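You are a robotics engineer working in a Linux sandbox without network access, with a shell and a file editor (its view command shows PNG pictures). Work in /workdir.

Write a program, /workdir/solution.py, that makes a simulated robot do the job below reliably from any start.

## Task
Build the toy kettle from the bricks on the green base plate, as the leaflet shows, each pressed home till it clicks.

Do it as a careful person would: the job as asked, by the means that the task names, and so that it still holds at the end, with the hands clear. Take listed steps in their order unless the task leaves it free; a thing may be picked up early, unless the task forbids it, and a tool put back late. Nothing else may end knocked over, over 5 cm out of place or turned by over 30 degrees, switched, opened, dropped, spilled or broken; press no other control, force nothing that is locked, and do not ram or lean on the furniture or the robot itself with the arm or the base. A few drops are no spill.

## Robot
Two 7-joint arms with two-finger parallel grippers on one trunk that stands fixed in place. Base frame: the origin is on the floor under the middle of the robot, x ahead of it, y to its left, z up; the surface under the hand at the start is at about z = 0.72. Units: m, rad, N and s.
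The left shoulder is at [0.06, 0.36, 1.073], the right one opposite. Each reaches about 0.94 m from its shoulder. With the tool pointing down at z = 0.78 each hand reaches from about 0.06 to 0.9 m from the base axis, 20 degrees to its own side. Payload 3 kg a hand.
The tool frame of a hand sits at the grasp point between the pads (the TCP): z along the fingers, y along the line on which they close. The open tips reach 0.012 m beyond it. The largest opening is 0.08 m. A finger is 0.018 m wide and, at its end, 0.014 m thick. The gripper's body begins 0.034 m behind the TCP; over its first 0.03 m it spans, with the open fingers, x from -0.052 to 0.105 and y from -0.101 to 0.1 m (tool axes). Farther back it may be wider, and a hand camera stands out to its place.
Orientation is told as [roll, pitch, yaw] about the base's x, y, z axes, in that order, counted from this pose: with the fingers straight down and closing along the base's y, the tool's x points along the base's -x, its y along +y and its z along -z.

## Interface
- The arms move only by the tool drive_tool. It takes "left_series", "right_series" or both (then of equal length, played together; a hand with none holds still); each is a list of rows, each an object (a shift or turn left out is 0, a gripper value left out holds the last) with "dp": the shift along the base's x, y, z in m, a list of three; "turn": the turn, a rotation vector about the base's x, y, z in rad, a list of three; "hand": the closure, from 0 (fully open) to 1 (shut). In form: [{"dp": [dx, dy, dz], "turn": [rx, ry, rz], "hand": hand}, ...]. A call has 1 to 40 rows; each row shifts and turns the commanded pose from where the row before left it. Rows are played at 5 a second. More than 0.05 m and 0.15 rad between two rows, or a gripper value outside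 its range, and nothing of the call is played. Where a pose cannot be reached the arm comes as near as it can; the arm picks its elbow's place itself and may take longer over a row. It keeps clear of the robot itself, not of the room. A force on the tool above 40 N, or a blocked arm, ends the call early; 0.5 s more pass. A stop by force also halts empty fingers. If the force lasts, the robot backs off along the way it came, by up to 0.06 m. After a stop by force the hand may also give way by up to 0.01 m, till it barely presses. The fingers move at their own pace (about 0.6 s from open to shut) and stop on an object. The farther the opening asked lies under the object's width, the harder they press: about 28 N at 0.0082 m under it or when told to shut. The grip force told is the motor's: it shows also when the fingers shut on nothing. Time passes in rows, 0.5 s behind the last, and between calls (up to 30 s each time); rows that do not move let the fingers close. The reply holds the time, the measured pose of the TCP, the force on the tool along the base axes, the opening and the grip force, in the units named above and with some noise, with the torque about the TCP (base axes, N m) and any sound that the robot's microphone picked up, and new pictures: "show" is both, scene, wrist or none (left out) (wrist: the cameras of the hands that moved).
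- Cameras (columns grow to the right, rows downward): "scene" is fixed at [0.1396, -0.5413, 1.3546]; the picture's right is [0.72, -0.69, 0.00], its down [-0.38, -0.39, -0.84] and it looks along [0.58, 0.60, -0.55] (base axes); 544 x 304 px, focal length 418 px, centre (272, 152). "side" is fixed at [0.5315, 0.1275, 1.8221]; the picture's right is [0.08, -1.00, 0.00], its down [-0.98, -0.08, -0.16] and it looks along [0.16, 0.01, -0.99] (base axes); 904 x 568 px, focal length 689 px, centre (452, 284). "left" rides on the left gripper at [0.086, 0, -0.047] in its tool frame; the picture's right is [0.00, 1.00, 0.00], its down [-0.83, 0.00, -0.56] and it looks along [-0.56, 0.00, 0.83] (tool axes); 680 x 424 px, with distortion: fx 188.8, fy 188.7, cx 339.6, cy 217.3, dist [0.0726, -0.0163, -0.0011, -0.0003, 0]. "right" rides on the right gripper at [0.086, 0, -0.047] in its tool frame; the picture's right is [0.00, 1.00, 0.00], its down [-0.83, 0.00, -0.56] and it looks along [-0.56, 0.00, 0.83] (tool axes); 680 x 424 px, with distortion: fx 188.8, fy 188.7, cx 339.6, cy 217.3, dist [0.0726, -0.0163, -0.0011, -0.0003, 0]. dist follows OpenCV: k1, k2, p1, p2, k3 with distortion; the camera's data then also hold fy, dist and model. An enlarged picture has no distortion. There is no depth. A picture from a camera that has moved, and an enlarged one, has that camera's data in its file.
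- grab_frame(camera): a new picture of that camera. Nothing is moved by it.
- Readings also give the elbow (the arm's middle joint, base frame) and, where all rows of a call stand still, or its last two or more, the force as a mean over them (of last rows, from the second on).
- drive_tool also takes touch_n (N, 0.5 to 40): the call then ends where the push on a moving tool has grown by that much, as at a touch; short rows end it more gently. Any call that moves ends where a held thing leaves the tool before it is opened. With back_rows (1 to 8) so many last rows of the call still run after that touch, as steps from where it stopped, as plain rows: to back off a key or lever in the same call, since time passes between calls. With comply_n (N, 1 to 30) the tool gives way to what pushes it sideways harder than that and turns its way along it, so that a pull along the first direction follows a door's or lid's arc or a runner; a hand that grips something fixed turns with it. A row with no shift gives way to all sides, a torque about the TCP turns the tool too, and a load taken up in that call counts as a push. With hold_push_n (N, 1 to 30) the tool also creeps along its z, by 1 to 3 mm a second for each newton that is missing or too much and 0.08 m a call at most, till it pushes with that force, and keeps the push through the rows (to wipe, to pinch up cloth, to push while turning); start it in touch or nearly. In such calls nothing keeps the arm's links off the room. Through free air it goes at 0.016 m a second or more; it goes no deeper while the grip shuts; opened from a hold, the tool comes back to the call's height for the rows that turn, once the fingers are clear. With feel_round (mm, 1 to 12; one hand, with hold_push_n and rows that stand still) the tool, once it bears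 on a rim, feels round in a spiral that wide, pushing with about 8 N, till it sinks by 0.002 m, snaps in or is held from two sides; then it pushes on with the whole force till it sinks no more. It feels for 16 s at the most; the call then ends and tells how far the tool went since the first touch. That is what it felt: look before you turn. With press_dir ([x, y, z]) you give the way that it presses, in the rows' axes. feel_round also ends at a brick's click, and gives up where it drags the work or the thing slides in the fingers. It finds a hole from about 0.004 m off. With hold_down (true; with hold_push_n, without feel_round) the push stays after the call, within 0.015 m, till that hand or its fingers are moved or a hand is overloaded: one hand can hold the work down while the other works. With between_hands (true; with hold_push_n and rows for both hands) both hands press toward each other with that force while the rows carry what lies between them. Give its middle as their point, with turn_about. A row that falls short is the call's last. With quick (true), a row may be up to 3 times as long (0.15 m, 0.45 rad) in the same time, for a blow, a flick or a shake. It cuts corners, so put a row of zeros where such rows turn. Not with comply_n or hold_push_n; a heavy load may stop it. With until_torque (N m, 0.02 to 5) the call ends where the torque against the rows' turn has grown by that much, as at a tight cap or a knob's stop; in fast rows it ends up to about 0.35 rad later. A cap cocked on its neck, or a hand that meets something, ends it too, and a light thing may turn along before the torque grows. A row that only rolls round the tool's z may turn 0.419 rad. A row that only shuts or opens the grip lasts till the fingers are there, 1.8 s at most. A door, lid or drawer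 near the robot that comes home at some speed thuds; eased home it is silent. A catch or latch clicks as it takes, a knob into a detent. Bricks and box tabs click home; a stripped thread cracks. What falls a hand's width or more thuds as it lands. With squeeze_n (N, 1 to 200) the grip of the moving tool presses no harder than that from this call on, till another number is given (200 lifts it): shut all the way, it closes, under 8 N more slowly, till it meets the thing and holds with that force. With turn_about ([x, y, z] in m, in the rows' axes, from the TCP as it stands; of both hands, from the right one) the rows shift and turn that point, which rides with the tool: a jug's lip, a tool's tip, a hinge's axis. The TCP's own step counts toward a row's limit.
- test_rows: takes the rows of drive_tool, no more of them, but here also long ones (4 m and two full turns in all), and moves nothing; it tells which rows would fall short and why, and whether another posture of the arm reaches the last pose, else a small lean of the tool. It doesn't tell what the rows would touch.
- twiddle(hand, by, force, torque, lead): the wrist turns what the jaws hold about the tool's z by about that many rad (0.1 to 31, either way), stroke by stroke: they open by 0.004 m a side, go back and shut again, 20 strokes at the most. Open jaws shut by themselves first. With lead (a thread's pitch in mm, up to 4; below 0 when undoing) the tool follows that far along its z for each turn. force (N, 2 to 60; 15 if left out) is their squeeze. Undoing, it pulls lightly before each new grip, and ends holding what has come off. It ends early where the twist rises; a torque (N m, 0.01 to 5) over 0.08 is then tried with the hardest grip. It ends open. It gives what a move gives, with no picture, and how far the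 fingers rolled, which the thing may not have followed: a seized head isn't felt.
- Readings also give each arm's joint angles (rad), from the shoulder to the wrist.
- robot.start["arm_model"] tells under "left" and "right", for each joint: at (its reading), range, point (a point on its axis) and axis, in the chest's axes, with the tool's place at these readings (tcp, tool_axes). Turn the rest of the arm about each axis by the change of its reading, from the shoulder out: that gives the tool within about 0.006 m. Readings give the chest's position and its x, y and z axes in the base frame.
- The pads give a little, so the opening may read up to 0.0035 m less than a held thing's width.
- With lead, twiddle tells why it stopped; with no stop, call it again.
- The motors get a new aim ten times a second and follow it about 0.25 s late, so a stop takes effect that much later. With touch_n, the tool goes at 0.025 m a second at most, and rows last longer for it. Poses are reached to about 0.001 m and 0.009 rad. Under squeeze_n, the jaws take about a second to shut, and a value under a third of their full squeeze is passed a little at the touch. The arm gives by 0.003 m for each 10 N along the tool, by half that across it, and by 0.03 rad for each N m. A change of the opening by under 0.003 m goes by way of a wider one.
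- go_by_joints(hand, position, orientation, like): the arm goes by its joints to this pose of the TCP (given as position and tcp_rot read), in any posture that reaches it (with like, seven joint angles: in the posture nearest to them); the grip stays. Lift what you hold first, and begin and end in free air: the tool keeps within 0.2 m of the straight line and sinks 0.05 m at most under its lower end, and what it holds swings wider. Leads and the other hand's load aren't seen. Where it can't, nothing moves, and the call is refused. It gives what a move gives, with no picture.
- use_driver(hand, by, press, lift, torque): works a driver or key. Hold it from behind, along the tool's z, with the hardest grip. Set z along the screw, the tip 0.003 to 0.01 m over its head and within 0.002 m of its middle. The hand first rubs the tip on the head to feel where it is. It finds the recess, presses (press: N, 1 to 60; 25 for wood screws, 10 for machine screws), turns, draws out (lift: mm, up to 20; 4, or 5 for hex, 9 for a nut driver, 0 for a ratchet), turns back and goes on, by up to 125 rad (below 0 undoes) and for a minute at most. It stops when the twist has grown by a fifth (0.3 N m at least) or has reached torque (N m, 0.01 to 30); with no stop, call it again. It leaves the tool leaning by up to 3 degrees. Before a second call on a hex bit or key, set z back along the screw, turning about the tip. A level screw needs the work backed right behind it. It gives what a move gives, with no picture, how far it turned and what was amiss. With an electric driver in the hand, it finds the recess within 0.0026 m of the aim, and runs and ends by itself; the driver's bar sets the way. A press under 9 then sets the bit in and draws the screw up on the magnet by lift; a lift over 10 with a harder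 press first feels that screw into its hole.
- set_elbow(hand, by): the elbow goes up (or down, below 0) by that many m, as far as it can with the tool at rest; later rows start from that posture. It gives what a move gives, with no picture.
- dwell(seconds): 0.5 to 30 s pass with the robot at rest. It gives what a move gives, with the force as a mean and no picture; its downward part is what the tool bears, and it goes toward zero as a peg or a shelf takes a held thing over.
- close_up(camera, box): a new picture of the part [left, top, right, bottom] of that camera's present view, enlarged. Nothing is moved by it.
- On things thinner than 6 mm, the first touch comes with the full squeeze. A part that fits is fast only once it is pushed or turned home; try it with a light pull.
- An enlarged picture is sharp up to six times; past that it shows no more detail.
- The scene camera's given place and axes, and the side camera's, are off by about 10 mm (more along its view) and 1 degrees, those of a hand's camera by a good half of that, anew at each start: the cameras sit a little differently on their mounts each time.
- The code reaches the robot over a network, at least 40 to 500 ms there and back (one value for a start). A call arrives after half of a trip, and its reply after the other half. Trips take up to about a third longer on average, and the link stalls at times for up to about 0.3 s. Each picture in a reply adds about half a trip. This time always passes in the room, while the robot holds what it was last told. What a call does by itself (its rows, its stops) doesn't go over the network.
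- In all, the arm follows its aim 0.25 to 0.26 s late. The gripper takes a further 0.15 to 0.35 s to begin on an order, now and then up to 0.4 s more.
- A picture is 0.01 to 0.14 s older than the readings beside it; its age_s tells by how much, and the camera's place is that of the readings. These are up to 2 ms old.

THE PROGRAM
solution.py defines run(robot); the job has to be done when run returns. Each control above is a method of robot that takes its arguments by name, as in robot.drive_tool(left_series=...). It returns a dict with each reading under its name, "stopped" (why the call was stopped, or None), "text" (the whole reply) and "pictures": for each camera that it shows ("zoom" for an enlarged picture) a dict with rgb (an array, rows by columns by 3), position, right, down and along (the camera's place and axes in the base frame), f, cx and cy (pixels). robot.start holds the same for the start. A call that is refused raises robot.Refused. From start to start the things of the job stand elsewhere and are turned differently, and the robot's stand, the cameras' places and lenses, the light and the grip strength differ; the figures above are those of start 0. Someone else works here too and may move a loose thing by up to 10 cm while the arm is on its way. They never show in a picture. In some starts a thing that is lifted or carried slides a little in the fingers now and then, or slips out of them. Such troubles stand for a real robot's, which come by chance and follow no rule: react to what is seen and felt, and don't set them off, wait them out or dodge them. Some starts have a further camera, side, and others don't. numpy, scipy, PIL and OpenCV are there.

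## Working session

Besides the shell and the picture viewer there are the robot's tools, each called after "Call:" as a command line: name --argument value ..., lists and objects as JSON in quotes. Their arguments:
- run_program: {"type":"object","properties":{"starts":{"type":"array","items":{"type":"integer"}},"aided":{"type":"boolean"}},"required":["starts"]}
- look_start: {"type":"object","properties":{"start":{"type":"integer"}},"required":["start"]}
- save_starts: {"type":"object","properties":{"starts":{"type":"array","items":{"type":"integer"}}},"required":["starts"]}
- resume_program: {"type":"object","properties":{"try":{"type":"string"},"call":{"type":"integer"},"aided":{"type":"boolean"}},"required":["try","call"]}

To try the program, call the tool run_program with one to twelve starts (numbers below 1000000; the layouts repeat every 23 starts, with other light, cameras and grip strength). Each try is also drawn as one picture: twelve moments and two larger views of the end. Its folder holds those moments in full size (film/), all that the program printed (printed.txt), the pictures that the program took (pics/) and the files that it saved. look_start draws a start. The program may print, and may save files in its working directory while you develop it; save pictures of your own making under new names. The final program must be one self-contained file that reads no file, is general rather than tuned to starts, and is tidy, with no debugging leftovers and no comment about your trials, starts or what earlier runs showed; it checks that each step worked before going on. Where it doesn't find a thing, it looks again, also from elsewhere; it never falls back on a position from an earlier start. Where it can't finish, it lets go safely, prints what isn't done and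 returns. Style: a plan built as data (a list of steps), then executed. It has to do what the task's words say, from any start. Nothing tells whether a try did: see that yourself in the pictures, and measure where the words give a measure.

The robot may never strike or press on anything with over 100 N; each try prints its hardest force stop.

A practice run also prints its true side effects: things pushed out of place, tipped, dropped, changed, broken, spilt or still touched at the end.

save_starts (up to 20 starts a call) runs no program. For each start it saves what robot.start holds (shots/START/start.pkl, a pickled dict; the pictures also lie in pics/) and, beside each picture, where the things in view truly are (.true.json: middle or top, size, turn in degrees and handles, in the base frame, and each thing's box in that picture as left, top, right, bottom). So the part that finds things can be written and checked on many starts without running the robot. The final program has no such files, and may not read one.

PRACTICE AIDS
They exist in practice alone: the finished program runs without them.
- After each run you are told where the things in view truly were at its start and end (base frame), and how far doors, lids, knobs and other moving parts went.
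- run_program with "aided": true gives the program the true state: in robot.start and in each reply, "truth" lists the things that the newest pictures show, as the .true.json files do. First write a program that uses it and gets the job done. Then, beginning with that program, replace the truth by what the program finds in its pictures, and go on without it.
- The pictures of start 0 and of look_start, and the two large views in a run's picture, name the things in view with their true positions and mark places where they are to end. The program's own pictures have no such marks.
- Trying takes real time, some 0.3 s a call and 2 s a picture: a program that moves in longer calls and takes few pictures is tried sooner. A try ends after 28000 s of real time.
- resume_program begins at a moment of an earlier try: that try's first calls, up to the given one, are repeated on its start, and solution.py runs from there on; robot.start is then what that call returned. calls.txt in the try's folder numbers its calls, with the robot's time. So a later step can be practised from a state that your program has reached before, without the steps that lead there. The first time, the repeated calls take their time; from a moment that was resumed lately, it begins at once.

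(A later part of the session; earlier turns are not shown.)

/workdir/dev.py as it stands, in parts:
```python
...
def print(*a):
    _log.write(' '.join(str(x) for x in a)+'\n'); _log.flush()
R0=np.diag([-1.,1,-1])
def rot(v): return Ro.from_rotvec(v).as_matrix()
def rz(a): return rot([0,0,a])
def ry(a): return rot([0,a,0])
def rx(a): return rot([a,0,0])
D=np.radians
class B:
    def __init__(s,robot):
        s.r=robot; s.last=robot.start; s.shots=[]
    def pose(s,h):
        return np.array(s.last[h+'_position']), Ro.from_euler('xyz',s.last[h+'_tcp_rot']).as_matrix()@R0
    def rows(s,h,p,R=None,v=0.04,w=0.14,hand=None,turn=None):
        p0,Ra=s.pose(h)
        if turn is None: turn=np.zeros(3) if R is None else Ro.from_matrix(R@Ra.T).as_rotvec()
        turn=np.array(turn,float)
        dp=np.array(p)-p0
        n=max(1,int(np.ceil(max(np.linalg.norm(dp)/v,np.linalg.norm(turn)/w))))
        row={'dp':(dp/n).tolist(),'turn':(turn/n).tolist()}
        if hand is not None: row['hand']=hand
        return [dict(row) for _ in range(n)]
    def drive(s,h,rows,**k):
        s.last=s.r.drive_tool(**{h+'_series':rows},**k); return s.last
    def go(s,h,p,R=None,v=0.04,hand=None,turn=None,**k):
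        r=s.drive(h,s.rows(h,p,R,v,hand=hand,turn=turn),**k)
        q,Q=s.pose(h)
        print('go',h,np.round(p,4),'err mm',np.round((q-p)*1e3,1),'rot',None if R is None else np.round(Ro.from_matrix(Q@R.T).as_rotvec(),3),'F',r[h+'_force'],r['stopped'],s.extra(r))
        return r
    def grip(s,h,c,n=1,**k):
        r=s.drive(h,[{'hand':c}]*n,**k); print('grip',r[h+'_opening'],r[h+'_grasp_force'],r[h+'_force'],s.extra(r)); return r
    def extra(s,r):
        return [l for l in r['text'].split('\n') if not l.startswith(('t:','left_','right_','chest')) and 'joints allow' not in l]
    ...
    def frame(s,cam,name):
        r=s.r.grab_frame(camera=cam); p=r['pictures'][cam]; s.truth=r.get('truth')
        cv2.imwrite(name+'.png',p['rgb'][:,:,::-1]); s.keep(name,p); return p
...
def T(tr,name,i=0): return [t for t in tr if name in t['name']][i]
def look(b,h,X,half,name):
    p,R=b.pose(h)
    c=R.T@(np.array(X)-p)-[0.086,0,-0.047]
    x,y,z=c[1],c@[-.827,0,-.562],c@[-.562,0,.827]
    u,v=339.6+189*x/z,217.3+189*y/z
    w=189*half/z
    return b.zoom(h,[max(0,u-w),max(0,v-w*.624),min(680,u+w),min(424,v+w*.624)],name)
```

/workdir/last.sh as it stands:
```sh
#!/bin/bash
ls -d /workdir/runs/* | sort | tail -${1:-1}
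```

View /workdir/tmp/g.png

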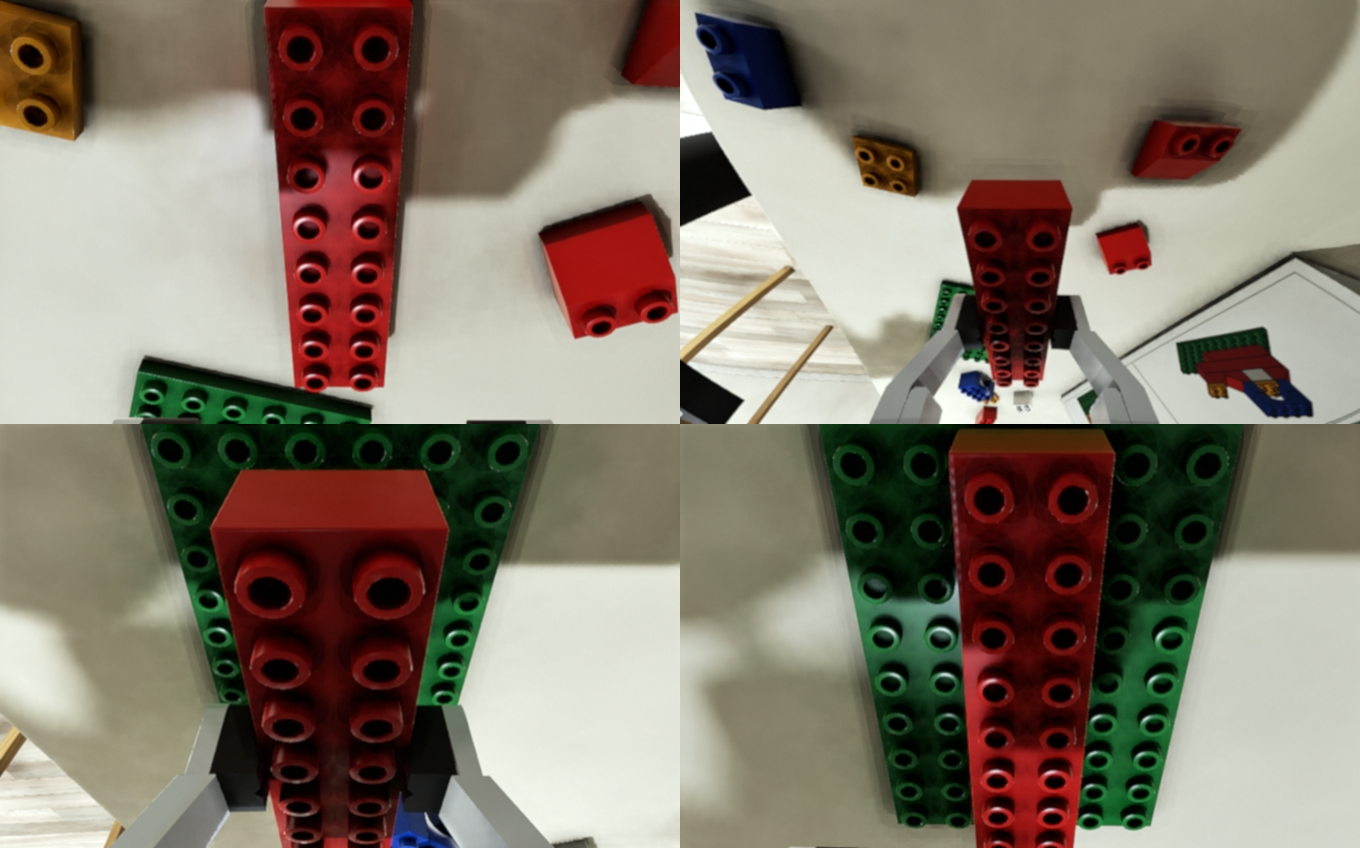

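```bash
cd /workdir; tail -9 runs/006_start0/calls.txt; cat > exp.py <<'E'
def run(robot):
    b=B(robot); h='left'
    print(list(robot.start.keys()))
    for i in range(16):
        r=b.drive(h,[{'dp':[0,0,-0.001]},{},{}]); print('step',b.pose(h)[0],r['left_tcp_rot'],r['left_force'],r['left_ft_torque'],r['stopped'],b.extra(r))
        if r['stopped']: break
    b.frame(h,'pressed'); print(T(b.truth,'two-by-eight'),T(b.truth,'base plate'))
E
cat dev.py exp.py > solution.py
```

```text
39 50.2 s drive_tool
40 51.6 s drive_tool
41 53.0 s drive_tool
42 54.5 s drive_tool
43 54.8 s grab_frame
44 57.0 s drive_tool
45 58.3 s drive_tool
46 58.7 s close_up
47 59.2 s grab_frame
```

Call:
resume_program --try "006_start0" --call 41 --aided true

```text
start 0: the program ran to its end; ended at 71 s after 13 calls; force stops 1, the hardest at 40 N; side effects: kettle model is still touched; picture: runs/007_start0/film.png
truly, at the start (base frame, m): green base plate middle [0.742, 0.093, 0.725], turned -98.0 degrees; red two-by-six brick middle [0.798, -0.287, 0.732], turned -96.0 degrees; red two-by-eight brick middle [0.769, 0.264, 0.732], turned -79.0 degrees; white two-by-two brick middle [0.856, -0.145, 0.732], turned 112.0 degrees; red two-by-two sloped brick middle [0.778, 0.471, 0.732], turned -94.0 degrees; red two-by-two sloped brick middle [0.855, 0.261, 0.732], turned 124.0 degrees; red two-by-two sloped brick middle [0.848, 0.336, 0.732], turned -83.0 degrees; yellow two-by-two building plate middle [0.792, -0.166, 0.725], turned -67.0 degrees; blue one-by-two brick middle [0.633, 0.334, 0.732], turned 84.0 degrees; blue one-by-two brick middle [0.614, 0.421, 0.732], turned 73.0 degrees; blue two-by-four arch brick middle [0.763, -0.081, 0.732], turned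 -54.0 degrees; yellow two-by-two building plate middle [0.679, 0.292, 0.725], turned 86.0 degrees
truly, at the end (base frame, m): green base plate middle [0.746, 0.091, 0.725], turned -98.0 degrees; red two-by-six brick middle [0.798, -0.287, 0.732], turned -96.0 degrees; red two-by-eight brick middle [0.746, 0.091, 0.741], turned -98.0 degrees; white two-by-two brick middle [0.856, -0.145, 0.732], turned 112.0 degrees; red two-by-two sloped brick middle [0.778, 0.471, 0.732], turned -94.0 degrees; red two-by-two sloped brick middle [0.855, 0.261, 0.732], turned 124.0 degrees; red two-by-two sloped brick middle [0.848, 0.336, 0.732], turned -83.0 degrees; yellow two-by-two building plate middle [0.792, -0.166, 0.725], turned -67.0 degrees; blue one-by-two brick middle [0.633, 0.334, 0.732], turned 84.0 degrees; blue one-by-two brick middle [0.614, 0.421, 0.732], turned 73.0 degrees; blue two-by-four arch brick middle [0.763, -0.081, 0.732], turned -54.0 degrees; yellow two-by-two building plate middle [0.679, 0.292, 0.725], turned 86.0 degrees; toy kettle leaflet middle [1.057, 0.054, 0.853], turned -99.0 degrees
```

```bash
cd /workdir; cd $(./last.sh); cat log.txt | cut -c1-430
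```

```text
['stopped', 'text', 't', 'left_position', 'left_tcp_rot', 'left_force', 'left_mean force', 'left_ft_torque', 'left_opening', 'left_grasp_force', 'left_joint angles', 'left_elbow', 'right_position', 'right_tcp_rot', 'right_force', 'right_mean force', 'right_ft_torque', 'right_opening', 'right_grasp_force', 'right_joint angles', 'right_elbow', "left joints allow a turn about the tool's z of", 'chest position', 'chest axes', 'tru
step [0.7429 0.0923 0.7483] [0.004, 0.0, -1.71] [-5.8, 3.8, 22.4] [0.09, 0.13, 0.02] None []
step [0.743  0.0923 0.7482] [0.004, 0.0, -1.71] [-6.8, 4.2, 25.0] [0.11, 0.14, 0.02] None []
step [0.7437 0.0923 0.7481] [0.004, 0.0, -1.71] [-6.9, 4.1, 25.5] [0.0, 0.16, -0.04] None []
step [0.7442 0.092  0.7481] [0.004, 0.0, -1.71] [-6.9, 3.3, 27.8] [0.0, 0.22, -0.03] None []
step [0.7443 0.0918 0.7479] [0.005, 0.0, -1.71] [-6.8, 2.9, 27.5] [0.11, 0.11, 0.06] None []
step [0.7444 0.0918 0.7479] [0.005, 0.0, -1.71] [-8.1, 3.5, 30.5] [0.0, 0.17, -0.07] None []
step [0.7446 0.0917 0.7478] [0.005, 0.0, -1.71] [-9.2, 3.3, 32.5] [0.07, 0.19, -0.01] None []
step [0.7447 0.0917 0.7478] [0.005, 0.0, -1.71] [-9.1, 3.8, 32.1] [0.09, 0.15, 0.0] None []
step [0.7447 0.0916 0.7474] [0.007, 0.0, -1.71] [-9.0, 4.9, 34.8] [0.05, 0.17, 0.01] None []
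step [0.7447 0.0916 0.7474] [0.009, -0.002, -1.71] [-7.0, 4.3, 35.4] [0.03, 0.15, -0.02] None []
step [0.7451 0.0914 0.7469] [0.009, -0.002, -1.71] [-6.9, 3.5, 36.1] [0.04, 0.16, -0.01] None []
step [0.7464 0.0915 0.7467] [0.009, -0.002, -1.71] [0.1, 1.0, 3.2] [-0.15, 0.21, -0.02] stopped in row 3 (left hand): the force on the tool passed its limit at 40 N (the readings are from after the stop); the commanded pose is now the measured one ['stops so far: 1, the hardest at 40 N', 'stopped in row 3 (left hand): the force on the tool passed its limit at 40 N (the readings are from after the stop); the commanded pose is n
{'name': 'red two-by-eight brick', 'centre': [0.746, 0.091, 0.741], 'size': [0.128, 0.032, 0.023], 'yaw': -98.0, 'tilt': 0, 'foot_top_z': [0.729, 0.753]} {'name': 'green base plate', 'centre': [0.746, 0.091, 0.725], 'size': [0.16, 0.096, 0.011], 'yaw': -98.0, 'tilt': 0, 'foot_top_z': [0.72, 0.731]}
```

```bash
cd /workdir; cat > exp.py <<'E'
def run(robot):
    b=B(robot); h='left'
    def rep(n,r): print(n,r['t'],b.pose(h)[0],r['left_tcp_rot'],r['left_force'],r['left_ft_torque'],r['stopped'],b.extra(r))
    rep('start',b.last)
    rep('feel',b.drive(h,[{}]*5,hold_push_n=30,feel_round=2))
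    b.frame(h,'pressed'); print(T(b.truth,'two-by-eight'),T(b.truth,'base plate'))
    rep('push',b.drive(h,[{}]*10,hold_push_n=30))
    b.frame(h,'pressed'); print(T(b.truth,'two-by-eight'),T(b.truth,'base plate'))
E
cat dev.py exp.py > solution.py
```

```text
(no output)
```

Call:
resume_program --try "006_start0" --call 28 --aided true

```text
start 0: the program ran to its end; ended at 56 s after 4 calls; force stops 0; side effects: kettle model is still touched; picture: runs/008_start0/film.png
truly, at the start (base frame, m): green base plate middle [0.742, 0.093, 0.725], turned -98.0 degrees; red two-by-six brick middle [0.798, -0.287, 0.732], turned -96.0 degrees; red two-by-eight brick middle [0.769, 0.264, 0.732], turned -79.0 degrees; white two-by-two brick middle [0.856, -0.145, 0.732], turned 112.0 degrees; red two-by-two sloped brick middle [0.778, 0.471, 0.732], turned -94.0 degrees; red two-by-two sloped brick middle [0.855, 0.261, 0.732], turned 124.0 degrees; red two-by-two sloped brick middle [0.848, 0.336, 0.732], turned -83.0 degrees; yellow two-by-two building plate middle [0.792, -0.166, 0.725], turned -67.0 degrees; blue one-by-two brick middle [0.633, 0.334, 0.732], turned 84.0 degrees; blue one-by-two brick middle [0.614, 0.421, 0.732], turned 73.0 degrees; blue two-by-four arch brick middle [0.763, -0.081, 0.732], turned -54.0 degrees; yellow two-by-two building plate middle [0.679, 0.292, 0.725], turned 86.0 degrees
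truly, at the end (base frame, m): green base plate middle [0.743, 0.09, 0.725], turned -98.0 degrees; red two-by-six brick middle [0.798, -0.287, 0.732], turned -96.0 degrees; red two-by-eight brick middle [0.743, 0.09, 0.741], turned -98.0 degrees; white two-by-two brick middle [0.856, -0.145, 0.732], turned 112.0 degrees; red two-by-two sloped brick middle [0.778, 0.471, 0.732], turned -94.0 degrees; red two-by-two sloped brick middle [0.855, 0.261, 0.732], turned 124.0 degrees; red two-by-two sloped brick middle [0.848, 0.336, 0.732], turned -83.0 degrees; yellow two-by-two building plate middle [0.792, -0.166, 0.725], turned -67.0 degrees; blue one-by-two brick middle [0.633, 0.334, 0.732], turned 84.0 degrees; blue one-by-two brick middle [0.614, 0.421, 0.732], turned 73.0 degrees; blue two-by-four arch brick middle [0.763, -0.081, 0.732], turned -54.0 degrees; yellow two-by-two building plate middle [0.679, 0.292, 0.725], turned 86.0 degrees; toy kettle leaflet middle [1.057, 0.054, 0.853], turned -99.0 degrees
```

```bash
cd /workdir; cd $(./last.sh); cat log.txt | cut -c1-630
```

```text
start 34.2 [0.7414 0.0927 0.7492] [-0.003, 0.002, -1.71] [-0.3, 0.1, -0.1] [0.01, -0.03, 0.02] stopped in row 9 (left hand): the force on the tool changed by as much as was asked; the commanded pose now lies on the row's line, as far along as the tool got ["stopped in row 9 (left hand): the force on the tool changed by as much as was asked; the commanded pose now lies on the row's line, as far along as the tool got"]
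feel 51.7 [0.7419 0.0915 0.7482] [0.005, 0.002, -1.696] [1.0, 1.7, 7.2] [0.02, 0.05, -0.01] None ['the left tool went since the first touch: [0.0, -0.0011, -0.0009]']
{'name': 'red two-by-eight brick', 'centre': [0.742, 0.091, 0.741], 'size': [0.128, 0.032, 0.023], 'yaw': -97.0, 'tilt': 0, 'foot_top_z': [0.729, 0.753]} {'name': 'green base plate', 'centre': [0.742, 0.091, 0.725], 'size': [0.16, 0.096, 0.011], 'yaw': -97.0, 'tilt': 0, 'foot_top_z': [0.72, 0.731]}
push 55.1 [0.7432 0.0906 0.748 ] [0.005, 0.0, -1.703] [-6.2, 4.4, 29.4] [0.08, 0.15, 0.05] None []
{'name': 'red two-by-eight brick', 'centre': [0.743, 0.09, 0.741], 'size': [0.128, 0.032, 0.023], 'yaw': -98.0, 'tilt': 0, 'foot_top_z': [0.729, 0.753]} {'name': 'green base plate', 'centre': [0.743, 0.09, 0.725], 'size': [0.16, 0.096, 0.011], 'yaw': -98.0, 'tilt': 0, 'foot_top_z': [0.72, 0.731]}
```

```bash
cd /workdir; python3 - <<'E'
s=open('dev.py').read()
s=s.replace("s.r=robot; s.last=robot.start; s.shots=[]","s.r=robot; s.last=robot.start; s.cmd={h:s.pose(h) for h in ('left','right')}")
s=s.replace("p0,Ra=s.pose(h)\n        if turn","p0,Ra=s.cmd[h]\n        if turn")
s=s.replace("""s.last=s.r.drive_tool(**{h+'_series':rows},**k); return s.last""","""s.last=s.r.drive_tool(**{h+'_series':rows},**k)
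        p,R=s.cmd[h]
        for r in rows: p=p+r.get('dp',[0,0,0]); R=rot(r.get('turn',[0,0,0]))@R
        s.cmd[h]=s.pose(h) if s.last['stopped'] or 'hold_push_n' in k else (p,R)
        return s.last
    def rep(s,n,h):
        r=s.last; print(n,r['t'],s.pose(h)[0],r[h+'_tcp_rot'],r[h+'_force'],r[h+'_ft_torque'],[x[:70] for x in s.extra(r)])
    def see(s):
        s.truth=s.r.grab_frame(camera='side')['truth']; return s.truth""")
s=s.replace("'F',r[h+'_force'],r['stopped'],s.extra(r))","'F',r[h+'_force'],s.extra(r))")
s+='''
def short(t): return (t['name'][:22],t['centre'],t['yaw'],t['tilt'],t['foot_top_z'])
def pick(b,h,c,yaw,z,name=None,op=0.42):
    R=rz(D(yaw))@R0
    b.go(h,[c[0],c[1],0.84],R,hand=op)
    if name: look(b,h,[c[0],c[1],0.73],0.08,name+'_hover')
    b.go(h,[c[0],c[1],z],R,v=0.025)
    b.grip(h,1.0,2)
    b.go(h,[c[0],c[1],0.86],R,v=0.025)
def down(b,h,c,yaw,z):
    R=rz(D(yaw))@R0
    b.go(h,[c[0],c[1],0.86],R); b.go(h,[c[0],c[1],z],R,v=0.025); b.grip(h,0.42,2); b.go(h,[c[0],c[1],0.86],R)
'''
open('dev.py','w').write(s)
E
cat > exp.py <<'E'
def run(robot):
    b=B(robot); tr=robot.start['truth']
    def place(name,col,lev,gz,key,i=0):
        h='left'
        pl=T(b.see(),'base plate'); yaw=D(pl['yaw']); R=rz(yaw)@R0
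        P=np.array(pl['centre'])+rz(yaw)@[(col-4.5)*0.016,0,0]
        z=0.7264+lev*0.0192+gz-0.72
        P[2]=0.87; b.go(h,P,R); P[2]=z+0.02; b.go(h,P,R,v=0.02)
        look(b,h,P-[0,0,0.02],0.08,name+'_over')
        P[2]=z+0.008; b.go(h,P,R)
        b.drive(h,[{'dp':[0,0,-0.001]}]*12,touch_n=3); b.rep('touch %.4f'%z,h)
        for f in (10,20,30):
            b.drive(h,[{}]*8,hold_push_n=f); b.rep('push %d'%f,h)
            if 'click' in b.last['text']: break
        tr=b.see(); print([short(t) for t in tr if key in t['name'] or 'base' in t['name'] or 'model' in t['name']])
        b.grip(h,0.42,2); P[2]=0.88; b.go(h,P,R)
    br=T(tr,'two-by-six'); S=[0.64,-0.03]
    pick(b,'right',br['centre'],br['yaw']+180,0.738,'r6')
    down(b,'right',S,90,0.738)
    b.go('right',[0.5,-0.35,0.95],rz(D(90))@R0)
    br=T(b.see(),'two-by-six'); print(short(br))
    pick(b,'left',br['centre'],br['yaw'],0.739,'l6')
    place('b6',3.5,0,0.739,'six')
    br=T(tr,'two-by-eight')
    pick(b,'left',br['centre'],br['yaw'],0.736,'l8')
    place('b8',4.5,1,0.736,'eight')
E
cat dev.py exp.py > solution.py
```

```text
(no output)
```

Call:
run_program --starts '[9]' --aided true

```text
start 9: the program ran to its end; ended at 77 s after 45 calls; force stops 1, the hardest at 40 N; side effects: none; picture: runs/009_start9/film.png
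truly, at the start (base frame, m): green base plate middle [0.752, 0.068, 0.725], turned -70.0 degrees; red two-by-six brick middle [0.772, -0.282, 0.732], turned -85.0 degrees; red two-by-eight brick middle [0.757, 0.321, 0.732], turned -79.0 degrees; white two-by-two brick middle [0.785, -0.064, 0.732], turned 107.0 degrees; red two-by-two sloped brick middle [0.838, 0.483, 0.732], turned -87.0 degrees; red two-by-two sloped brick middle [0.769, 0.208, 0.732], turned 113.0 degrees; red two-by-two sloped brick middle [0.824, 0.356, 0.732], turned -116.0 degrees; yellow two-by-two building plate middle [0.706, -0.135, 0.725], turned -114.0 degrees; blue one-by-two brick middle [0.638, 0.276, 0.732], turned 110.0 degrees; blue one-by-two brick middle [0.669, 0.41, 0.732], turned 108.0 degrees; blue two-by-four arch brick middle [0.771, -0.137, 0.732], turned -81.0 degrees; yellow two-by-two building plate middle [0.692, 0.248, 0.725], turned 93.0 degrees
truly, at the end (base frame, m): green base plate middle [0.756, 0.065, 0.725], turned -70.0 degrees; red two-by-six brick middle [0.753, 0.082, 0.742], turned -70.0 degrees; red two-by-eight brick middle [0.757, 0.064, 0.766], turned -70.0 degrees; white two-by-two brick middle [0.785, -0.064, 0.732], turned 107.0 degrees; red two-by-two sloped brick middle [0.838, 0.483, 0.732], turned -87.0 degrees; red two-by-two sloped brick middle [0.769, 0.208, 0.732], turned 113.0 degrees; red two-by-two sloped brick middle [0.824, 0.356, 0.732], turned -116.0 degrees; yellow two-by-two building plate middle [0.706, -0.135, 0.725], turned -114.0 degrees; blue one-by-two brick middle [0.638, 0.276, 0.732], turned 110.0 degrees; blue one-by-two brick middle [0.669, 0.41, 0.732], turned 108.0 degrees; blue two-by-four arch brick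 middle [0.771, -0.137, 0.732], turned -81.0 degrees; yellow two-by-two building plate middle [0.692, 0.248, 0.725], turned 93.0 degrees; toy kettle leaflet middle [1.036, 0.105, 0.853], turned -72.0 degrees
```

```bash
cd /workdir; cd $(./last.sh); cat log.txt | cut -c1-330
```

```text
go right [ 0.772 -0.282  0.84 ] err mm [0.5 0.4 0.4] rot [ 0.    -0.002  0.002] F [0.6, 0.8, -0.1] []
go right [ 0.772 -0.282  0.738] err mm [-0.8  1.1  0.5] rot [-0.002 -0.001 -0.002] F [0.2, 1.1, 0.8] []
grip 0.0306 34.1 [1.0, -0.5, -0.2] []
go right [ 0.772 -0.282  0.86 ] err mm [-1.8 -1.3 -0.5] rot [-0.002 -0.001 -0.002] F [-0.3, -0.1, 0.8] []
go right [ 0.64 -0.03  0.86] err mm [0.4 0.8 0.2] rot [0.    0.    0.007] F [0.3, 0.1, -0.1] []
go right [ 0.64  -0.03   0.738] err mm [0.9 1.9 0.2] rot [ 0.     0.    -0.002] F [-0.6, -0.3, -0.8] []
grip 0.0458 0.1 [-0.5, -0.3, 0.0] []
go right [ 0.64 -0.03  0.86] err mm [-1.4  0.9  0.4] rot [ 0.     0.    -0.002] F [-0.1, 1.2, -0.3] []
go right [ 0.5  -0.35  0.95] err mm [-1.1  0.1 -3.1] rot [ 0.003 -0.002 -0.002] F [-0.1, -0.3, -0.7] []
('red two-by-six brick', [0.641, -0.03, 0.732], -90.0, 0, [0.72, 0.743])
go left [ 0.641 -0.03   0.84 ] err mm [2.2 0.4 1.8] rot [-0.    -0.004 -0.002] F [-1.0, 0.0, -0.3] []
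go left [ 0.641 -0.03   0.739] err mm [ 0.9 -0.2 -0.2] rot [ 0.002 -0.002 -0.   ] F [0.5, -0.8, 0.9] []
grip 0.0312 33.7 [0.4, -0.2, 0.8] []
go left [ 0.641 -0.03   0.86 ] err mm [ 0.   1.5 -0.6] rot [0.002 0.    0.001] F [0.1, 1.1, -1.2] []
go left [0.7465 0.083  0.87  ] err mm [ 0.8 -0.1 -1.3] rot [0.002 0.001 0.002] F [-0.3, -0.1, 0.1] []
go left [0.7465 0.083  0.7654] err mm [ 0.3  0.1 -1.2] rot [ 0.  0. -0.] F [-0.6, 0.0, 0.6] []
go left [0.7465 0.083  0.7534] err mm [ 1.   0.6 -1.2] rot [0.002 0.001 0.002] F [-0.1, -0.1, 0.3] []
touch 0.7454 37.4 [0.7471 0.0837 0.7495] [0.0, 0.002, -1.22] [-0.1, -0.3, 0.2] [0.03, 0.04, -0.03] ['stopped in row 6 (left hand): the force on the tool changed by as much']
push 10 39.8 [0.7479 0.0836 0.7495] [0.0, 0.0, -1.22] [-0.6, 0.9, 11.6] [0.21, 0.27, 0.03] []
push 20 42.1 [0.7488 0.0829 0.7492] [-0.002, -0.002, -1.222] [-5.8, 3.1, 22.2] [0.08, 0.46, 0.05] []
push 30 44.5 [0.7493 0.083  0.7492] [0.003, -0.005, -1.22] [-8.0, 4.4, 30.1] [0.04, 0.28, -0.04] []
[('green base plate', [0.753, 0.067, 0.725], -70.0, 0, [0.72, 0.731]), ('red two-by-six brick', [0.749, 0.083, 0.742], -70.0, 0, [0.73, 0.754])]
grip 0.046 0.0 [0.1, -0.1, -1.0] []
go left [0.7465 0.083  0.88  ] err mm [ -2.5   1.1 -17.6] rot [0.006 0.004 0.002] F [1.0, 0.0, -0.4] []
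go left [0.757 0.321 0.84 ] err mm [ -4.    2.2 -19.7] rot [0.002 0.002 0.002] F [0.0, 0.5, -0.1] []
go left [0.757 0.321 0.736] err mm [ 1.3  1.  -3.7] rot [0.002 0.    0.002] F [-0.1, 0.4, 4.5] ['stops so far: 1, the hardest at 40 N', 'stopped in row 5 (left hand): the force on the tool passed its limit at 40 N (the readings are from after the stop); the commanded pose is now the measured one']
grip 0.0311 34.1 [0.6, -0.8, 3.1] ['stops so far: 1, the hardest at 40 N']
go left [0.757 0.321 0.86 ] err mm [-1.5 -0.9 -0.9] rot [0.002 0.    0.002] F [0.0, 0.1, -1.0] ['stops so far: 1, the hardest at 40 N']
go left [0.754 0.067 0.87 ] err mm [-1.4  0.6 -2.2] rot [ 0.003 -0.003 -0.002] F [-0.2, 0.6, -0.7] ['stops so far: 1, the hardest at 40 N']
go left [0.754  0.067  0.7816] err mm [-1.2  0.5 -0.9] rot [-0.004  0.005 -0.003] F [0.2, -0.6, -0.6] ['stops so far: 1, the hardest at 40 N']
go left [0.754  0.067  0.7696] err mm [-1.5  0.1 -0.8] rot [-0.005  0.001 -0.001] F [-0.4, -0.5, 0.1] ['stops so far: 1, the hardest at 40 N']
touch 0.7616 66.0 [0.7534 0.0665 0.7665] [-0.005, -0.002, -1.223] [-0.1, 0.0, 2.0] [0.04, 0.04, 0.02] ['stops so far: 1, the hardest at 40 N', 'stopped in row 5 (left hand): the force on the tool changed by as much']
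push 10 68.3 [0.7542 0.0662 0.7664] [-0.002, 0.002, -1.222] [-1.3, 1.6, 9.4] [0.28, 0.11, 0.04] ['stops so far: 1, the hardest at 40 N']
push 20 70.7 [0.7553 0.0659 0.7663] [0.0, -0.002, -1.222] [-4.1, 3.2, 20.3] [0.18, 0.19, 0.07] ['stops so far: 1, the hardest at 40 N']
push 30 73.0 [0.7567 0.0649 0.7661] [0.004, -0.007, -1.222] [-3.8, 1.3, 26.2] [0.14, 0.23, 0.0] ['stops so far: 1, the hardest at 40 N']
[('green base plate', [0.756, 0.065, 0.725], -70.0, 0, [0.72, 0.731]), ('red two-by-eight brick', [0.757, 0.064, 0.765], -70.0, 0, [0.754, 0.777])]
grip 0.0461 0.0 [0.1, -0.2, 1.3] ['stops so far: 1, the hardest at 40 N']
go left [0.754 0.067 0.88 ] err mm [ -3.2   2.6 -18.3] rot [ 0.003  0.006 -0.   ] F [0.6, -0.2, -1.7] ['stops so far: 1, the hardest at 40 N']
```

```bash
cd /workdir; grep -n " 37.4 " runs/009_start9/calls.txt; cat > exp.py <<'E'
def run(robot):
    b=B(robot); h='left'
    def st(): print([short(t) for t in b.see() if 'six' in t['name'] or 'base' in t['name'] or 'model' in t['name']])
    b.rep('start',h); st()
    b.drive(h,[{}]*5,hold_push_n=30,feel_round=3); b.rep('feel',h); print(b.extra(b.last)); st()
    b.drive(h,[{}]*10,hold_push_n=30); b.rep('push',h); st()
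E
cat dev.py exp.py > solution.py
```

```text
22:22 37.4 s drive_tool
```

Call:
resume_program --try "009_start9" --call 22 --aided true

```text
start 9: the program ran to its end; ended at 59 s after 5 calls; force stops 0; side effects: kettle model is still touched; picture: runs/010_start9/film.png
truly, at the start (base frame, m): green base plate middle [0.752, 0.068, 0.725], turned -70.0 degrees; red two-by-six brick middle [0.772, -0.282, 0.732], turned -85.0 degrees; red two-by-eight brick middle [0.757, 0.321, 0.732], turned -79.0 degrees; white two-by-two brick middle [0.785, -0.064, 0.732], turned 107.0 degrees; red two-by-two sloped brick middle [0.838, 0.483, 0.732], turned -87.0 degrees; red two-by-two sloped brick middle [0.769, 0.208, 0.732], turned 113.0 degrees; red two-by-two sloped brick middle [0.824, 0.356, 0.732], turned -116.0 degrees; yellow two-by-two building plate middle [0.706, -0.135, 0.725], turned -114.0 degrees; blue one-by-two brick middle [0.638, 0.276, 0.732], turned 110.0 degrees; blue one-by-two brick middle [0.669, 0.41, 0.732], turned 108.0 degrees; blue two-by-four arch brick middle [0.771, -0.137, 0.732], turned -81.0 degrees; yellow two-by-two building plate middle [0.692, 0.248, 0.725], turned 93.0 degrees
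truly, at the end (base frame, m): green base plate middle [0.753, 0.064, 0.725], turned -70.0 degrees; red two-by-six brick middle [0.747, 0.079, 0.741], turned -70.0 degrees; red two-by-eight brick middle [0.757, 0.321, 0.732], turned -79.0 degrees; white two-by-two brick middle [0.785, -0.064, 0.732], turned 107.0 degrees; red two-by-two sloped brick middle [0.838, 0.483, 0.732], turned -87.0 degrees; red two-by-two sloped brick middle [0.769, 0.208, 0.732], turned 113.0 degrees; red two-by-two sloped brick middle [0.824, 0.356, 0.732], turned -116.0 degrees; yellow two-by-two building plate middle [0.706, -0.135, 0.725], turned -114.0 degrees; blue one-by-two brick middle [0.638, 0.276, 0.732], turned 110.0 degrees; blue one-by-two brick middle [0.669, 0.41, 0.732], turned 108.0 degrees; blue two-by-four arch brick middle [0.771, -0.137, 0.732], turned -81.0 degrees; yellow two-by-two building plate middle [0.692, 0.248, 0.725], turned 93.0 degrees; toy kettle leaflet middle [1.036, 0.105, 0.853], turned -72.0 degrees
```

```bash
cd /workdir; cd $(./last.sh); cat log.txt | cut -c1-330
```

```text
start 37.4 [0.7472 0.0839 0.7495] [0.0, 0.002, -1.22] [-0.2, 0.3, 0.4] [0.02, 0.05, 0.04] ['stopped in row 6 (left hand): the force on the tool changed by as much']
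[('green base plate', [0.752, 0.068, 0.725], -70.0, 0, [0.72, 0.731]), ('red two-by-six brick', [0.747, 0.084, 0.742], -70.0, 0, [0.731, 0.754])]
feel 55.2 [0.7468 0.0799 0.748 ] [-0.009, 0.007, -1.227] [2.8, -0.5, 6.8] [-0.09, -0.02, 0.05] ['the left tool went since the first touch: [-0.0012, -0.0038, -0.0014]']
['the left tool went since the first touch: [-0.0012, -0.0038, -0.0014]']
[('green base plate', [0.752, 0.065, 0.725], -70.0, 0, [0.72, 0.731]), ('red two-by-six brick', [0.746, 0.08, 0.741], -70.0, 1, [0.729, 0.753])]
push 58.3 [0.7474 0.0791 0.7481] [-0.003, 0.009, -1.22] [-7.7, 3.1, 30.8] [-0.04, 0.15, 0.04] []
[('green base plate', [0.753, 0.064, 0.725], -70.0, 0, [0.72, 0.731]), ('red two-by-six brick', [0.747, 0.079, 0.741], -70.0, 0, [0.729, 0.753])]
```

```bash
cd /workdir; tail -6 runs/010_start9/calls.txt; cat > exp.py <<'E'
def run(robot):
    b=B(robot); h='left'
    def st(): print([short(t) for t in b.see() if 'six' in t['name'] or 'base' in t['name'] or 'model' in t['name']])
    b.rep('start',h)
    for i in range(10):
        r=b.drive(h,[{'dp':[0,0,-0.001]},{},{}]); b.rep('step',h)
        if r['stopped'] or 'click' in r['text']: break
    st()
    if not r['stopped']:
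        b.drive(h,[{'dp':[0,0,0.004]}]*6); b.cmd[h]=b.pose(h)
    b.grip(h,0.42,2)
    p,R=b.pose(h)
    b.go(h,p+[0,0,0.05],R)
    br=T(b.see(),'six'); print(short(br))
    look(b,h,br['centre'],0.08,'seated')
    b.grip(h,1.0,2)
    for off in (0,-0.032,0.032):
        br=T(b.see(),'six')
        P=np.array(br['centre'])+rz(D(br['yaw']))@[off,0,0]; P[2]=0.775
        b.go(h,P,R)
        b.drive(h,[{'dp':[0,0,-0.003]}]*8,touch_n=3); b.rep('touch',h)
        for i in range(12):
            r=b.drive(h,[{'dp':[0,0,-0.003 if i<6 else -0.0015]},{}]); b.rep('step',h)
            if r['stopped'] or 'click' in r['text']: break
        st()
        b.go(h,P,R)
E
cat dev.py exp.py > solution.py
```

```text
22 37.4 s drive_tool
23 37.7 s grab_frame
24 55.2 s drive_tool
25 55.4 s grab_frame
26 58.3 s drive_tool
27 58.5 s grab_frame
```

Call:
resume_program --try "010_start9" --call 26 --aided true

```text
start 9: the program ran to its end; ended at 121 s after 56 calls; force stops 3, the hardest at 42 N; side effects: none; picture: runs/011_start9/film.png
truly, at the start (base frame, m): green base plate middle [0.752, 0.068, 0.725], turned -70.0 degrees; red two-by-six brick middle [0.772, -0.282, 0.732], turned -85.0 degrees; red two-by-eight brick middle [0.757, 0.321, 0.732], turned -79.0 degrees; white two-by-two brick middle [0.785, -0.064, 0.732], turned 107.0 degrees; red two-by-two sloped brick middle [0.838, 0.483, 0.732], turned -87.0 degrees; red two-by-two sloped brick middle [0.769, 0.208, 0.732], turned 113.0 degrees; red two-by-two sloped brick middle [0.824, 0.356, 0.732], turned -116.0 degrees; yellow two-by-two building plate middle [0.706, -0.135, 0.725], turned -114.0 degrees; blue one-by-two brick middle [0.638, 0.276, 0.732], turned 110.0 degrees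; blue one-by-two brick middle [0.669, 0.41, 0.732], turned 108.0 degrees; blue two-by-four arch brick middle [0.771, -0.137, 0.732], turned -81.0 degrees; yellow two-by-two building plate middle [0.692, 0.248, 0.725], turned 93.0 degrees
truly, at the end (base frame, m): green base plate middle [0.762, 0.059, 0.725], turned -70.0 degrees; red two-by-six brick middle [0.756, 0.074, 0.738], turned -70.0 degrees; red two-by-eight brick middle [0.757, 0.321, 0.732], turned -79.0 degrees; white two-by-two brick middle [0.785, -0.064, 0.732], turned 107.0 degrees; red two-by-two sloped brick middle [0.838, 0.483, 0.732], turned -87.0 degrees; red two-by-two sloped brick middle [0.769, 0.208, 0.732], turned 113.0 degrees; red two-by-two sloped brick middle [0.824, 0.356, 0.732], turned -116.0 degrees; yellow two-by-two building plate middle [0.706, -0.135, 0.725], turned -114.0 degrees; blue one-by-two brick middle [0.638, 0.276, 0.732], turned 110.0 degrees; blue one-by-two brick middle [0.669, 0.41, 0.732], turned 108.0 degrees; blue two-by-four arch brick middle [0.771, -0.137, 0.732], turned -81.0 degrees; yellow two-by-two building plate middle [0.692, 0.248, 0.725], turned 93.0 degrees; toy kettle leaflet middle [1.036, 0.105, 0.853], turned -72.0 degrees
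```

```bash
cd /workdir; cd $(./last.sh); cat log.txt | cut -c1-230
```

```text
start 58.3 [0.7474 0.0791 0.7479] [-0.003, 0.009, -1.22] [-8.3, 4.2, 30.1] [-0.02, 0.16, 0.02] []
step 59.6 [0.7476 0.079  0.7479] [-0.003, 0.009, -1.22] [-7.9, 3.8, 30.8] [-0.04, 0.11, -0.09] []
step 61.0 [0.7478 0.0789 0.7477] [-0.003, 0.01, -1.22] [-7.8, 2.6, 32.7] [0.03, 0.18, -0.04] []
step 62.3 [0.7483 0.0788 0.745 ] [-0.002, 0.007, -1.22] [-7.4, 2.9, 32.3] [0.04, 0.18, -0.05] ['heard: click']
[('green base plate', [0.754, 0.064, 0.725], -70.0, 0, [0.72, 0.731]), ('red two-by-six brick', [0.748, 0.079, 0.738], -70.0, 0, [0.726, 0.75])]
grip 0.046 0.0 [0.2, -0.6, 0.4] []
go left [0.7445 0.0801 0.8001] err mm [-0.1  0.6 -0.6] rot [-0.005  0.004  0.001] F [-0.2, 1.3, -0.7] []
('red two-by-six brick', [0.744, 0.081, 0.738], -70.0, 0, [0.726, 0.75])
grip 0.0 26.4 [-0.2, -0.5, -0.5] []
go left [0.744 0.081 0.775] err mm [-0.1  1.1  1.2] rot [-0.005  0.004  0.   ] F [0.1, -0.4, 0.1] []
touch 73.8 [0.744  0.0816 0.7625] [-0.017, 0.014, -1.218] [0.1, -0.7, 0.5] [-0.03, -0.01, 0.02] ['stopped in row 6 (left hand): the force on the tool changed by as much']
step 74.9 [0.7451 0.0812 0.7622] [-0.014, 0.012, -1.218] [-1.8, 1.5, 6.0] [0.01, -0.04, -0.02] []
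step 76.0 [0.7459 0.0812 0.7623] [-0.011, 0.009, -1.219] [-1.6, 0.8, 10.4] [-0.02, -0.07, -0.02] []
step 77.2 [0.746  0.0811 0.7622] [-0.007, 0.007, -1.216] [-2.3, 1.3, 14.4] [-0.05, -0.1, 0.03] []
step 78.3 [0.7463 0.0811 0.7622] [-0.005, 0.005, -1.216] [-6.4, 0.9, 19.5] [-0.05, -0.13, 0.02] []
step 79.5 [0.7465 0.0808 0.7621] [-0.004, 0.004, -1.218] [-6.6, 4.5, 25.9] [-0.03, -0.12, -0.05] []
step 80.6 [0.747  0.0806 0.7621] [-0.004, 0.004, -1.218] [-7.1, 2.6, 27.8] [-0.02, -0.09, 0.01] []
step 81.8 [0.7477 0.0801 0.7619] [-0.002, 0.003, -1.217] [-6.7, 4.6, 31.4] [-0.06, -0.06, 0.01] []
step 82.9 [0.7477 0.0801 0.7619] [-0.002, 0.002, -1.218] [-6.7, 4.4, 32.0] [0.0, -0.07, 0.01] []
step 84.1 [0.7478 0.08   0.7619] [-0.002, 0.002, -1.218] [-9.0, 4.4, 36.6] [-0.06, -0.06, 0.0] []
step 85.2 [0.7493 0.0807 0.7621] [-0.002, 0.002, -1.218] [1.4, -0.3, 1.9] [0.01, 0.03, 0.01] ['stops so far: 1, the hardest at 42 N', 'stopped in row 2 (left hand): the force on the tool passed its limit a']
[('green base plate', [0.754, 0.064, 0.725], -70.0, 0, [0.72, 0.731]), ('red two-by-six brick', [0.749, 0.079, 0.738], -70.0, 0, [0.726, 0.75])]
go left [0.744 0.081 0.775] err mm [-1.4 -1.1 -0.7] rot [0. 0. 0.] F [0.0, -0.7, 0.7] ['stops so far: 1, the hardest at 42 N']
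go left [0.7371 0.1091 0.775 ] err mm [-1.1 -0.6 -0.8] rot [ 0.    -0.001 -0.   ] F [-0.4, 0.2, 0.1] ['stops so far: 1, the hardest at 42 N']
touch 90.1 [0.7362 0.1083 0.7624] [-0.011, 0.017, -1.216] [0.3, -0.2, 0.6] [-0.04, -0.01, 0.02] ['stops so far: 1, the hardest at 42 N', 'stopped in row 6 (left hand): the force on the tool changed by as much']
step 91.2 [0.7374 0.108  0.7622] [-0.009, 0.016, -1.218] [-1.8, 0.3, 5.8] [-0.02, -0.06, -0.01] ['stops so far: 1, the hardest at 42 N']
step 92.4 [0.7379 0.108  0.7621] [-0.005, 0.012, -1.218] [-3.5, 0.5, 10.3] [-0.03, -0.07, 0.0] ['stops so far: 1, the hardest at 42 N']
step 93.5 [0.7383 0.1078 0.7623] [-0.003, 0.01, -1.218] [-5.2, 1.5, 16.6] [-0.05, -0.07, -0.03] ['stops so far: 1, the hardest at 42 N']
step 94.7 [0.7385 0.1078 0.7623] [-0.003, 0.009, -1.218] [-5.8, 1.8, 20.7] [-0.06, -0.09, -0.01] ['stops so far: 1, the hardest at 42 N']
step 95.8 [0.739  0.1077 0.7619] [-0.001, 0.007, -1.218] [-6.4, 2.6, 25.8] [-0.11, -0.02, -0.04] ['stops so far: 1, the hardest at 42 N']
step 97.0 [0.7395 0.1075 0.7619] [-0.002, 0.005, -1.218] [-7.6, 3.6, 28.5] [-0.11, -0.01, -0.02] ['stops so far: 1, the hardest at 42 N']
step 98.1 [0.7395 0.1071 0.7621] [0.0, 0.003, -1.218] [-8.1, 3.0, 31.7] [-0.15, -0.02, -0.02] ['stops so far: 1, the hardest at 42 N']
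step 99.3 [0.7408 0.1068 0.762 ] [0.0, 0.003, -1.218] [-8.7, 4.8, 33.9] [-0.15, 0.02, -0.02] ['stops so far: 1, the hardest at 42 N']
step 100.4 [0.7409 0.1067 0.762 ] [0.0, 0.002, -1.218] [-8.1, 2.6, 35.6] [-0.18, 0.09, 0.01] ['stops so far: 1, the hardest at 42 N']
step 101.7 [0.7422 0.1072 0.7621] [0.0, 0.002, -1.218] [1.2, 0.4, 2.6] [-0.02, 0.01, 0.0] ['stops so far: 2, the hardest at 42 N', 'stopped in row 2 (left hand): the force on the tool passed its limit a']
[('green base plate', [0.758, 0.061, 0.725], -70.0, 0, [0.72, 0.731]), ('red two-by-six brick', [0.753, 0.076, 0.738], -70.0, 0, [0.726, 0.75])]
go left [0.7371 0.1091 0.775 ] err mm [-1.3 -0.8 -1.1] rot [ 0.002 -0.    -0.   ] F [-0.8, 0.3, -0.5] ['stops so far: 2, the hardest at 42 N']
go left [0.7629 0.0459 0.775 ] err mm [-1.5 -0.8 -0.4] rot [ 0.002 -0.    -0.   ] F [-0.2, 1.1, -0.4] ['stops so far: 2, the hardest at 42 N']
touch 106.7 [0.7625 0.0458 0.7625] [-0.011, 0.017, -1.218] [0.6, 0.0, 0.5] [-0.02, -0.01, -0.02] ['stops so far: 2, the hardest at 42 N', 'stopped in row 6 (left hand): the force on the tool changed by as much']
step 107.8 [0.7625 0.0457 0.7623] [-0.007, 0.015, -1.218] [-0.7, 0.5, 3.7] [0.01, -0.05, 0.0] ['stops so far: 2, the hardest at 42 N']
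step 109.0 [0.7629 0.045  0.7621] [-0.003, 0.012, -1.218] [-2.5, 0.4, 10.1] [-0.04, -0.1, 0.01] ['stops so far: 2, the hardest at 42 N']
step 110.1 [0.7641 0.0445 0.7622] [-0.003, 0.011, -1.218] [-4.6, 1.8, 16.1] [-0.06, -0.09, 0.06] ['stops so far: 2, the hardest at 42 N']
step 111.3 [0.7642 0.0444 0.7622] [-0.002, 0.009, -1.218] [-4.8, 2.8, 19.3] [-0.1, -0.07, 0.03] ['stops so far: 2, the hardest at 42 N']
step 112.4 [0.7652 0.0441 0.762 ] [-0.002, 0.007, -1.218] [-5.8, 3.2, 24.1] [-0.12, -0.04, 0.0] ['stops so far: 2, the hardest at 42 N']
step 113.6 [0.7659 0.0437 0.7621] [0.0, 0.005, -1.218] [-6.6, 3.6, 26.9] [-0.14, -0.02, 0.0] ['stops so far: 2, the hardest at 42 N']
step 114.7 [0.766  0.0437 0.7621] [0.0, 0.003, -1.218] [-3.9, 2.2, 28.8] [-0.1, 0.01, 0.0] ['stops so far: 2, the hardest at 42 N']
step 115.8 [0.766  0.0437 0.7621] [0.0, 0.003, -1.218] [-5.6, 2.7, 32.1] [-0.1, 0.1, 0.0] ['stops so far: 2, the hardest at 42 N']
step 117.0 [0.7661 0.0436 0.7621] [0.0, 0.003, -1.218] [-6.7, 3.3, 34.3] [-0.05, 0.1, 0.0] ['stops so far: 2, the hardest at 42 N']
step 118.1 [0.7662 0.0436 0.7621] [0.0, 0.003, -1.218] [-8.0, 3.6, 36.4] [-0.06, 0.11, 0.0] ['stops so far: 2, the hardest at 42 N']
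step 119.4 [0.7675 0.0442 0.762 ] [0.0, 0.002, -1.218] [-1.8, 0.9, 3.8] [-0.05, 0.02, 0.0] ['stops so far: 3, the hardest at 42 N', 'stopped in row 2 (left hand): the force on the tool passed its limit a']
[('green base plate', [0.762, 0.059, 0.725], -70.0, 0, [0.72, 0.731]), ('red two-by-six brick', [0.757, 0.074, 0.738], -70.0, 0, [0.726, 0.75])]
go left [0.7629 0.0459 0.775 ] err mm [-0.  -0.2 -1.3] rot [ 0.002 -0.002 -0.   ] F [-1.0, -0.1, 1.2] ['stops so far: 3, the hardest at 42 N']
```

```bash
cd /workdir
cat > exp.py <<'E'
def run(robot):
    b=B(robot); tr=robot.start['truth']; out=[]
    SH={'left':np.array([0.06,0.36]),'right':np.array([0.06,-0.36])}
    def clamp(h,P,r=0.76):
        P=np.array(P,float); d=P[:2]-SH[h]; n=np.linalg.norm(d)
        if n>r: P[:2]=SH[h]+d*r/n
        return P
    def keep(name,h,p,truth=None): out.append(dict(name=name,hand=h,pic=p,pos=b.last[h+'_position'],rpy=b.last[h+'_tcp_rot'],opening=b.last[h+'_opening'],q=b.last[h+'_joint angles'],truth=truth))
    def zoom(name,h,box):
        r=robot.close_up(camera=h,box=[int(v) for v in box]); keep(name,h,r['pictures']['zoom'],r.get('truth'))
    def aim(name,h,X,half):
        p,R=b.pose(h)
        c=R.T@(np.array(X)-p)-[0.086,0,-0.047]
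        x,y,z=c[1],c@[-.827,0,-.562],c@[-.562,0,.827]
        u,v=339.6+189*x/z,217.3+189*y/z
        w=189*half/z
        u=np.clip(u,w,680-w); v=np.clip(v,w*.624,424-w*.624)
        zoom(name,h,[u-w,v-w*.624,u+w,v+w*.624])
    yaws={'left':0.,'right':0.}
    def go(h,P,yaw,pitch=0,roll=0):
        R=rz(D(yaw))@ry(D(pitch))@rx(D(roll))@R0
        if abs(yaw-yaws[h])>150:
            b.go(h,(b.cmd[h][0]+P)/2,rz(D((yaw+yaws[h])/2))@R0)
        yaws[h]=yaw
        b.go(h,P,R)
    go('left',[0.68,0.30,0.98],0); go('right',[0.68,-0.12,0.98],0)
    for h in SH:
        r=robot.grab_frame(camera=h); keep('raw',h,r['pictures'][h],r['truth'])
        zoom('survey',h,[140,30,540,280])
    go('right',[0.68,-0.08,0.96],0,-30); go('left',[0.68,0.22,0.96],0,-30)
    for h in SH: zoom('leaf',h,[100,40,580,340])
    pl=T(tr,'base plate'); c=np.array(pl['centre'])
    go('left',[0.55,0.36,0.98],0)
    go('right',clamp('right',[c[0]-0.06,c[1]-0.06,0.90],0.74),40); aim('cal','right',c,0.15)
    def near(h,names):
        for i,t in enumerate(tr):
            if not any(n in t['name'] for n in names) or 'leaflet' in t['name']: continue
            X=np.array(t['centre'])
            if (X[1]>0.12)!=(h=='left'): continue
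            d=X[:2]-SH[h]
            if np.linalg.norm(d)>0.77: yaw=np.degrees(np.arctan2(d[1],d[0]))
            else:
                yaw=t['yaw']%180-(180 if h=='left' else 0)
                if 'one-by' in t['name']: yaw+=90
            go(h,clamp(h,[X[0],X[1],0.82]),yaw); aim('near:'+t['name'],h,X,0.12 if 'six' in t['name'] or 'eight' in t['name'] else 0.075)
    near('right',['brick','building'])
    go('right',[0.5,-0.3,0.98],0)
    for yaw,hh,pitch,roll in ((20,0.15,0,0),(-40,0.17,20,0),(-90,0.13,0,0),(-130,0.15,0,0),(-70,0.17,-15,-20)):
        R=rz(D(yaw))@ry(D(pitch))@rx(D(roll))@R0
        a=R@[-.562,0,.827]; off=R@[0.086,0,-0.047]
        t=(hh+off[2])/-a[2]
        P=c-off-a*t; 
        go('left',clamp('left',P,0.74),yaw,pitch,roll); aim('cal','left',c,0.14)
    near('left',['brick','building'])
    pickle.dump(out,open('data.pkl','wb'))
E
cat dev.py exp.py > solution.py
```

```text
(no output)
```

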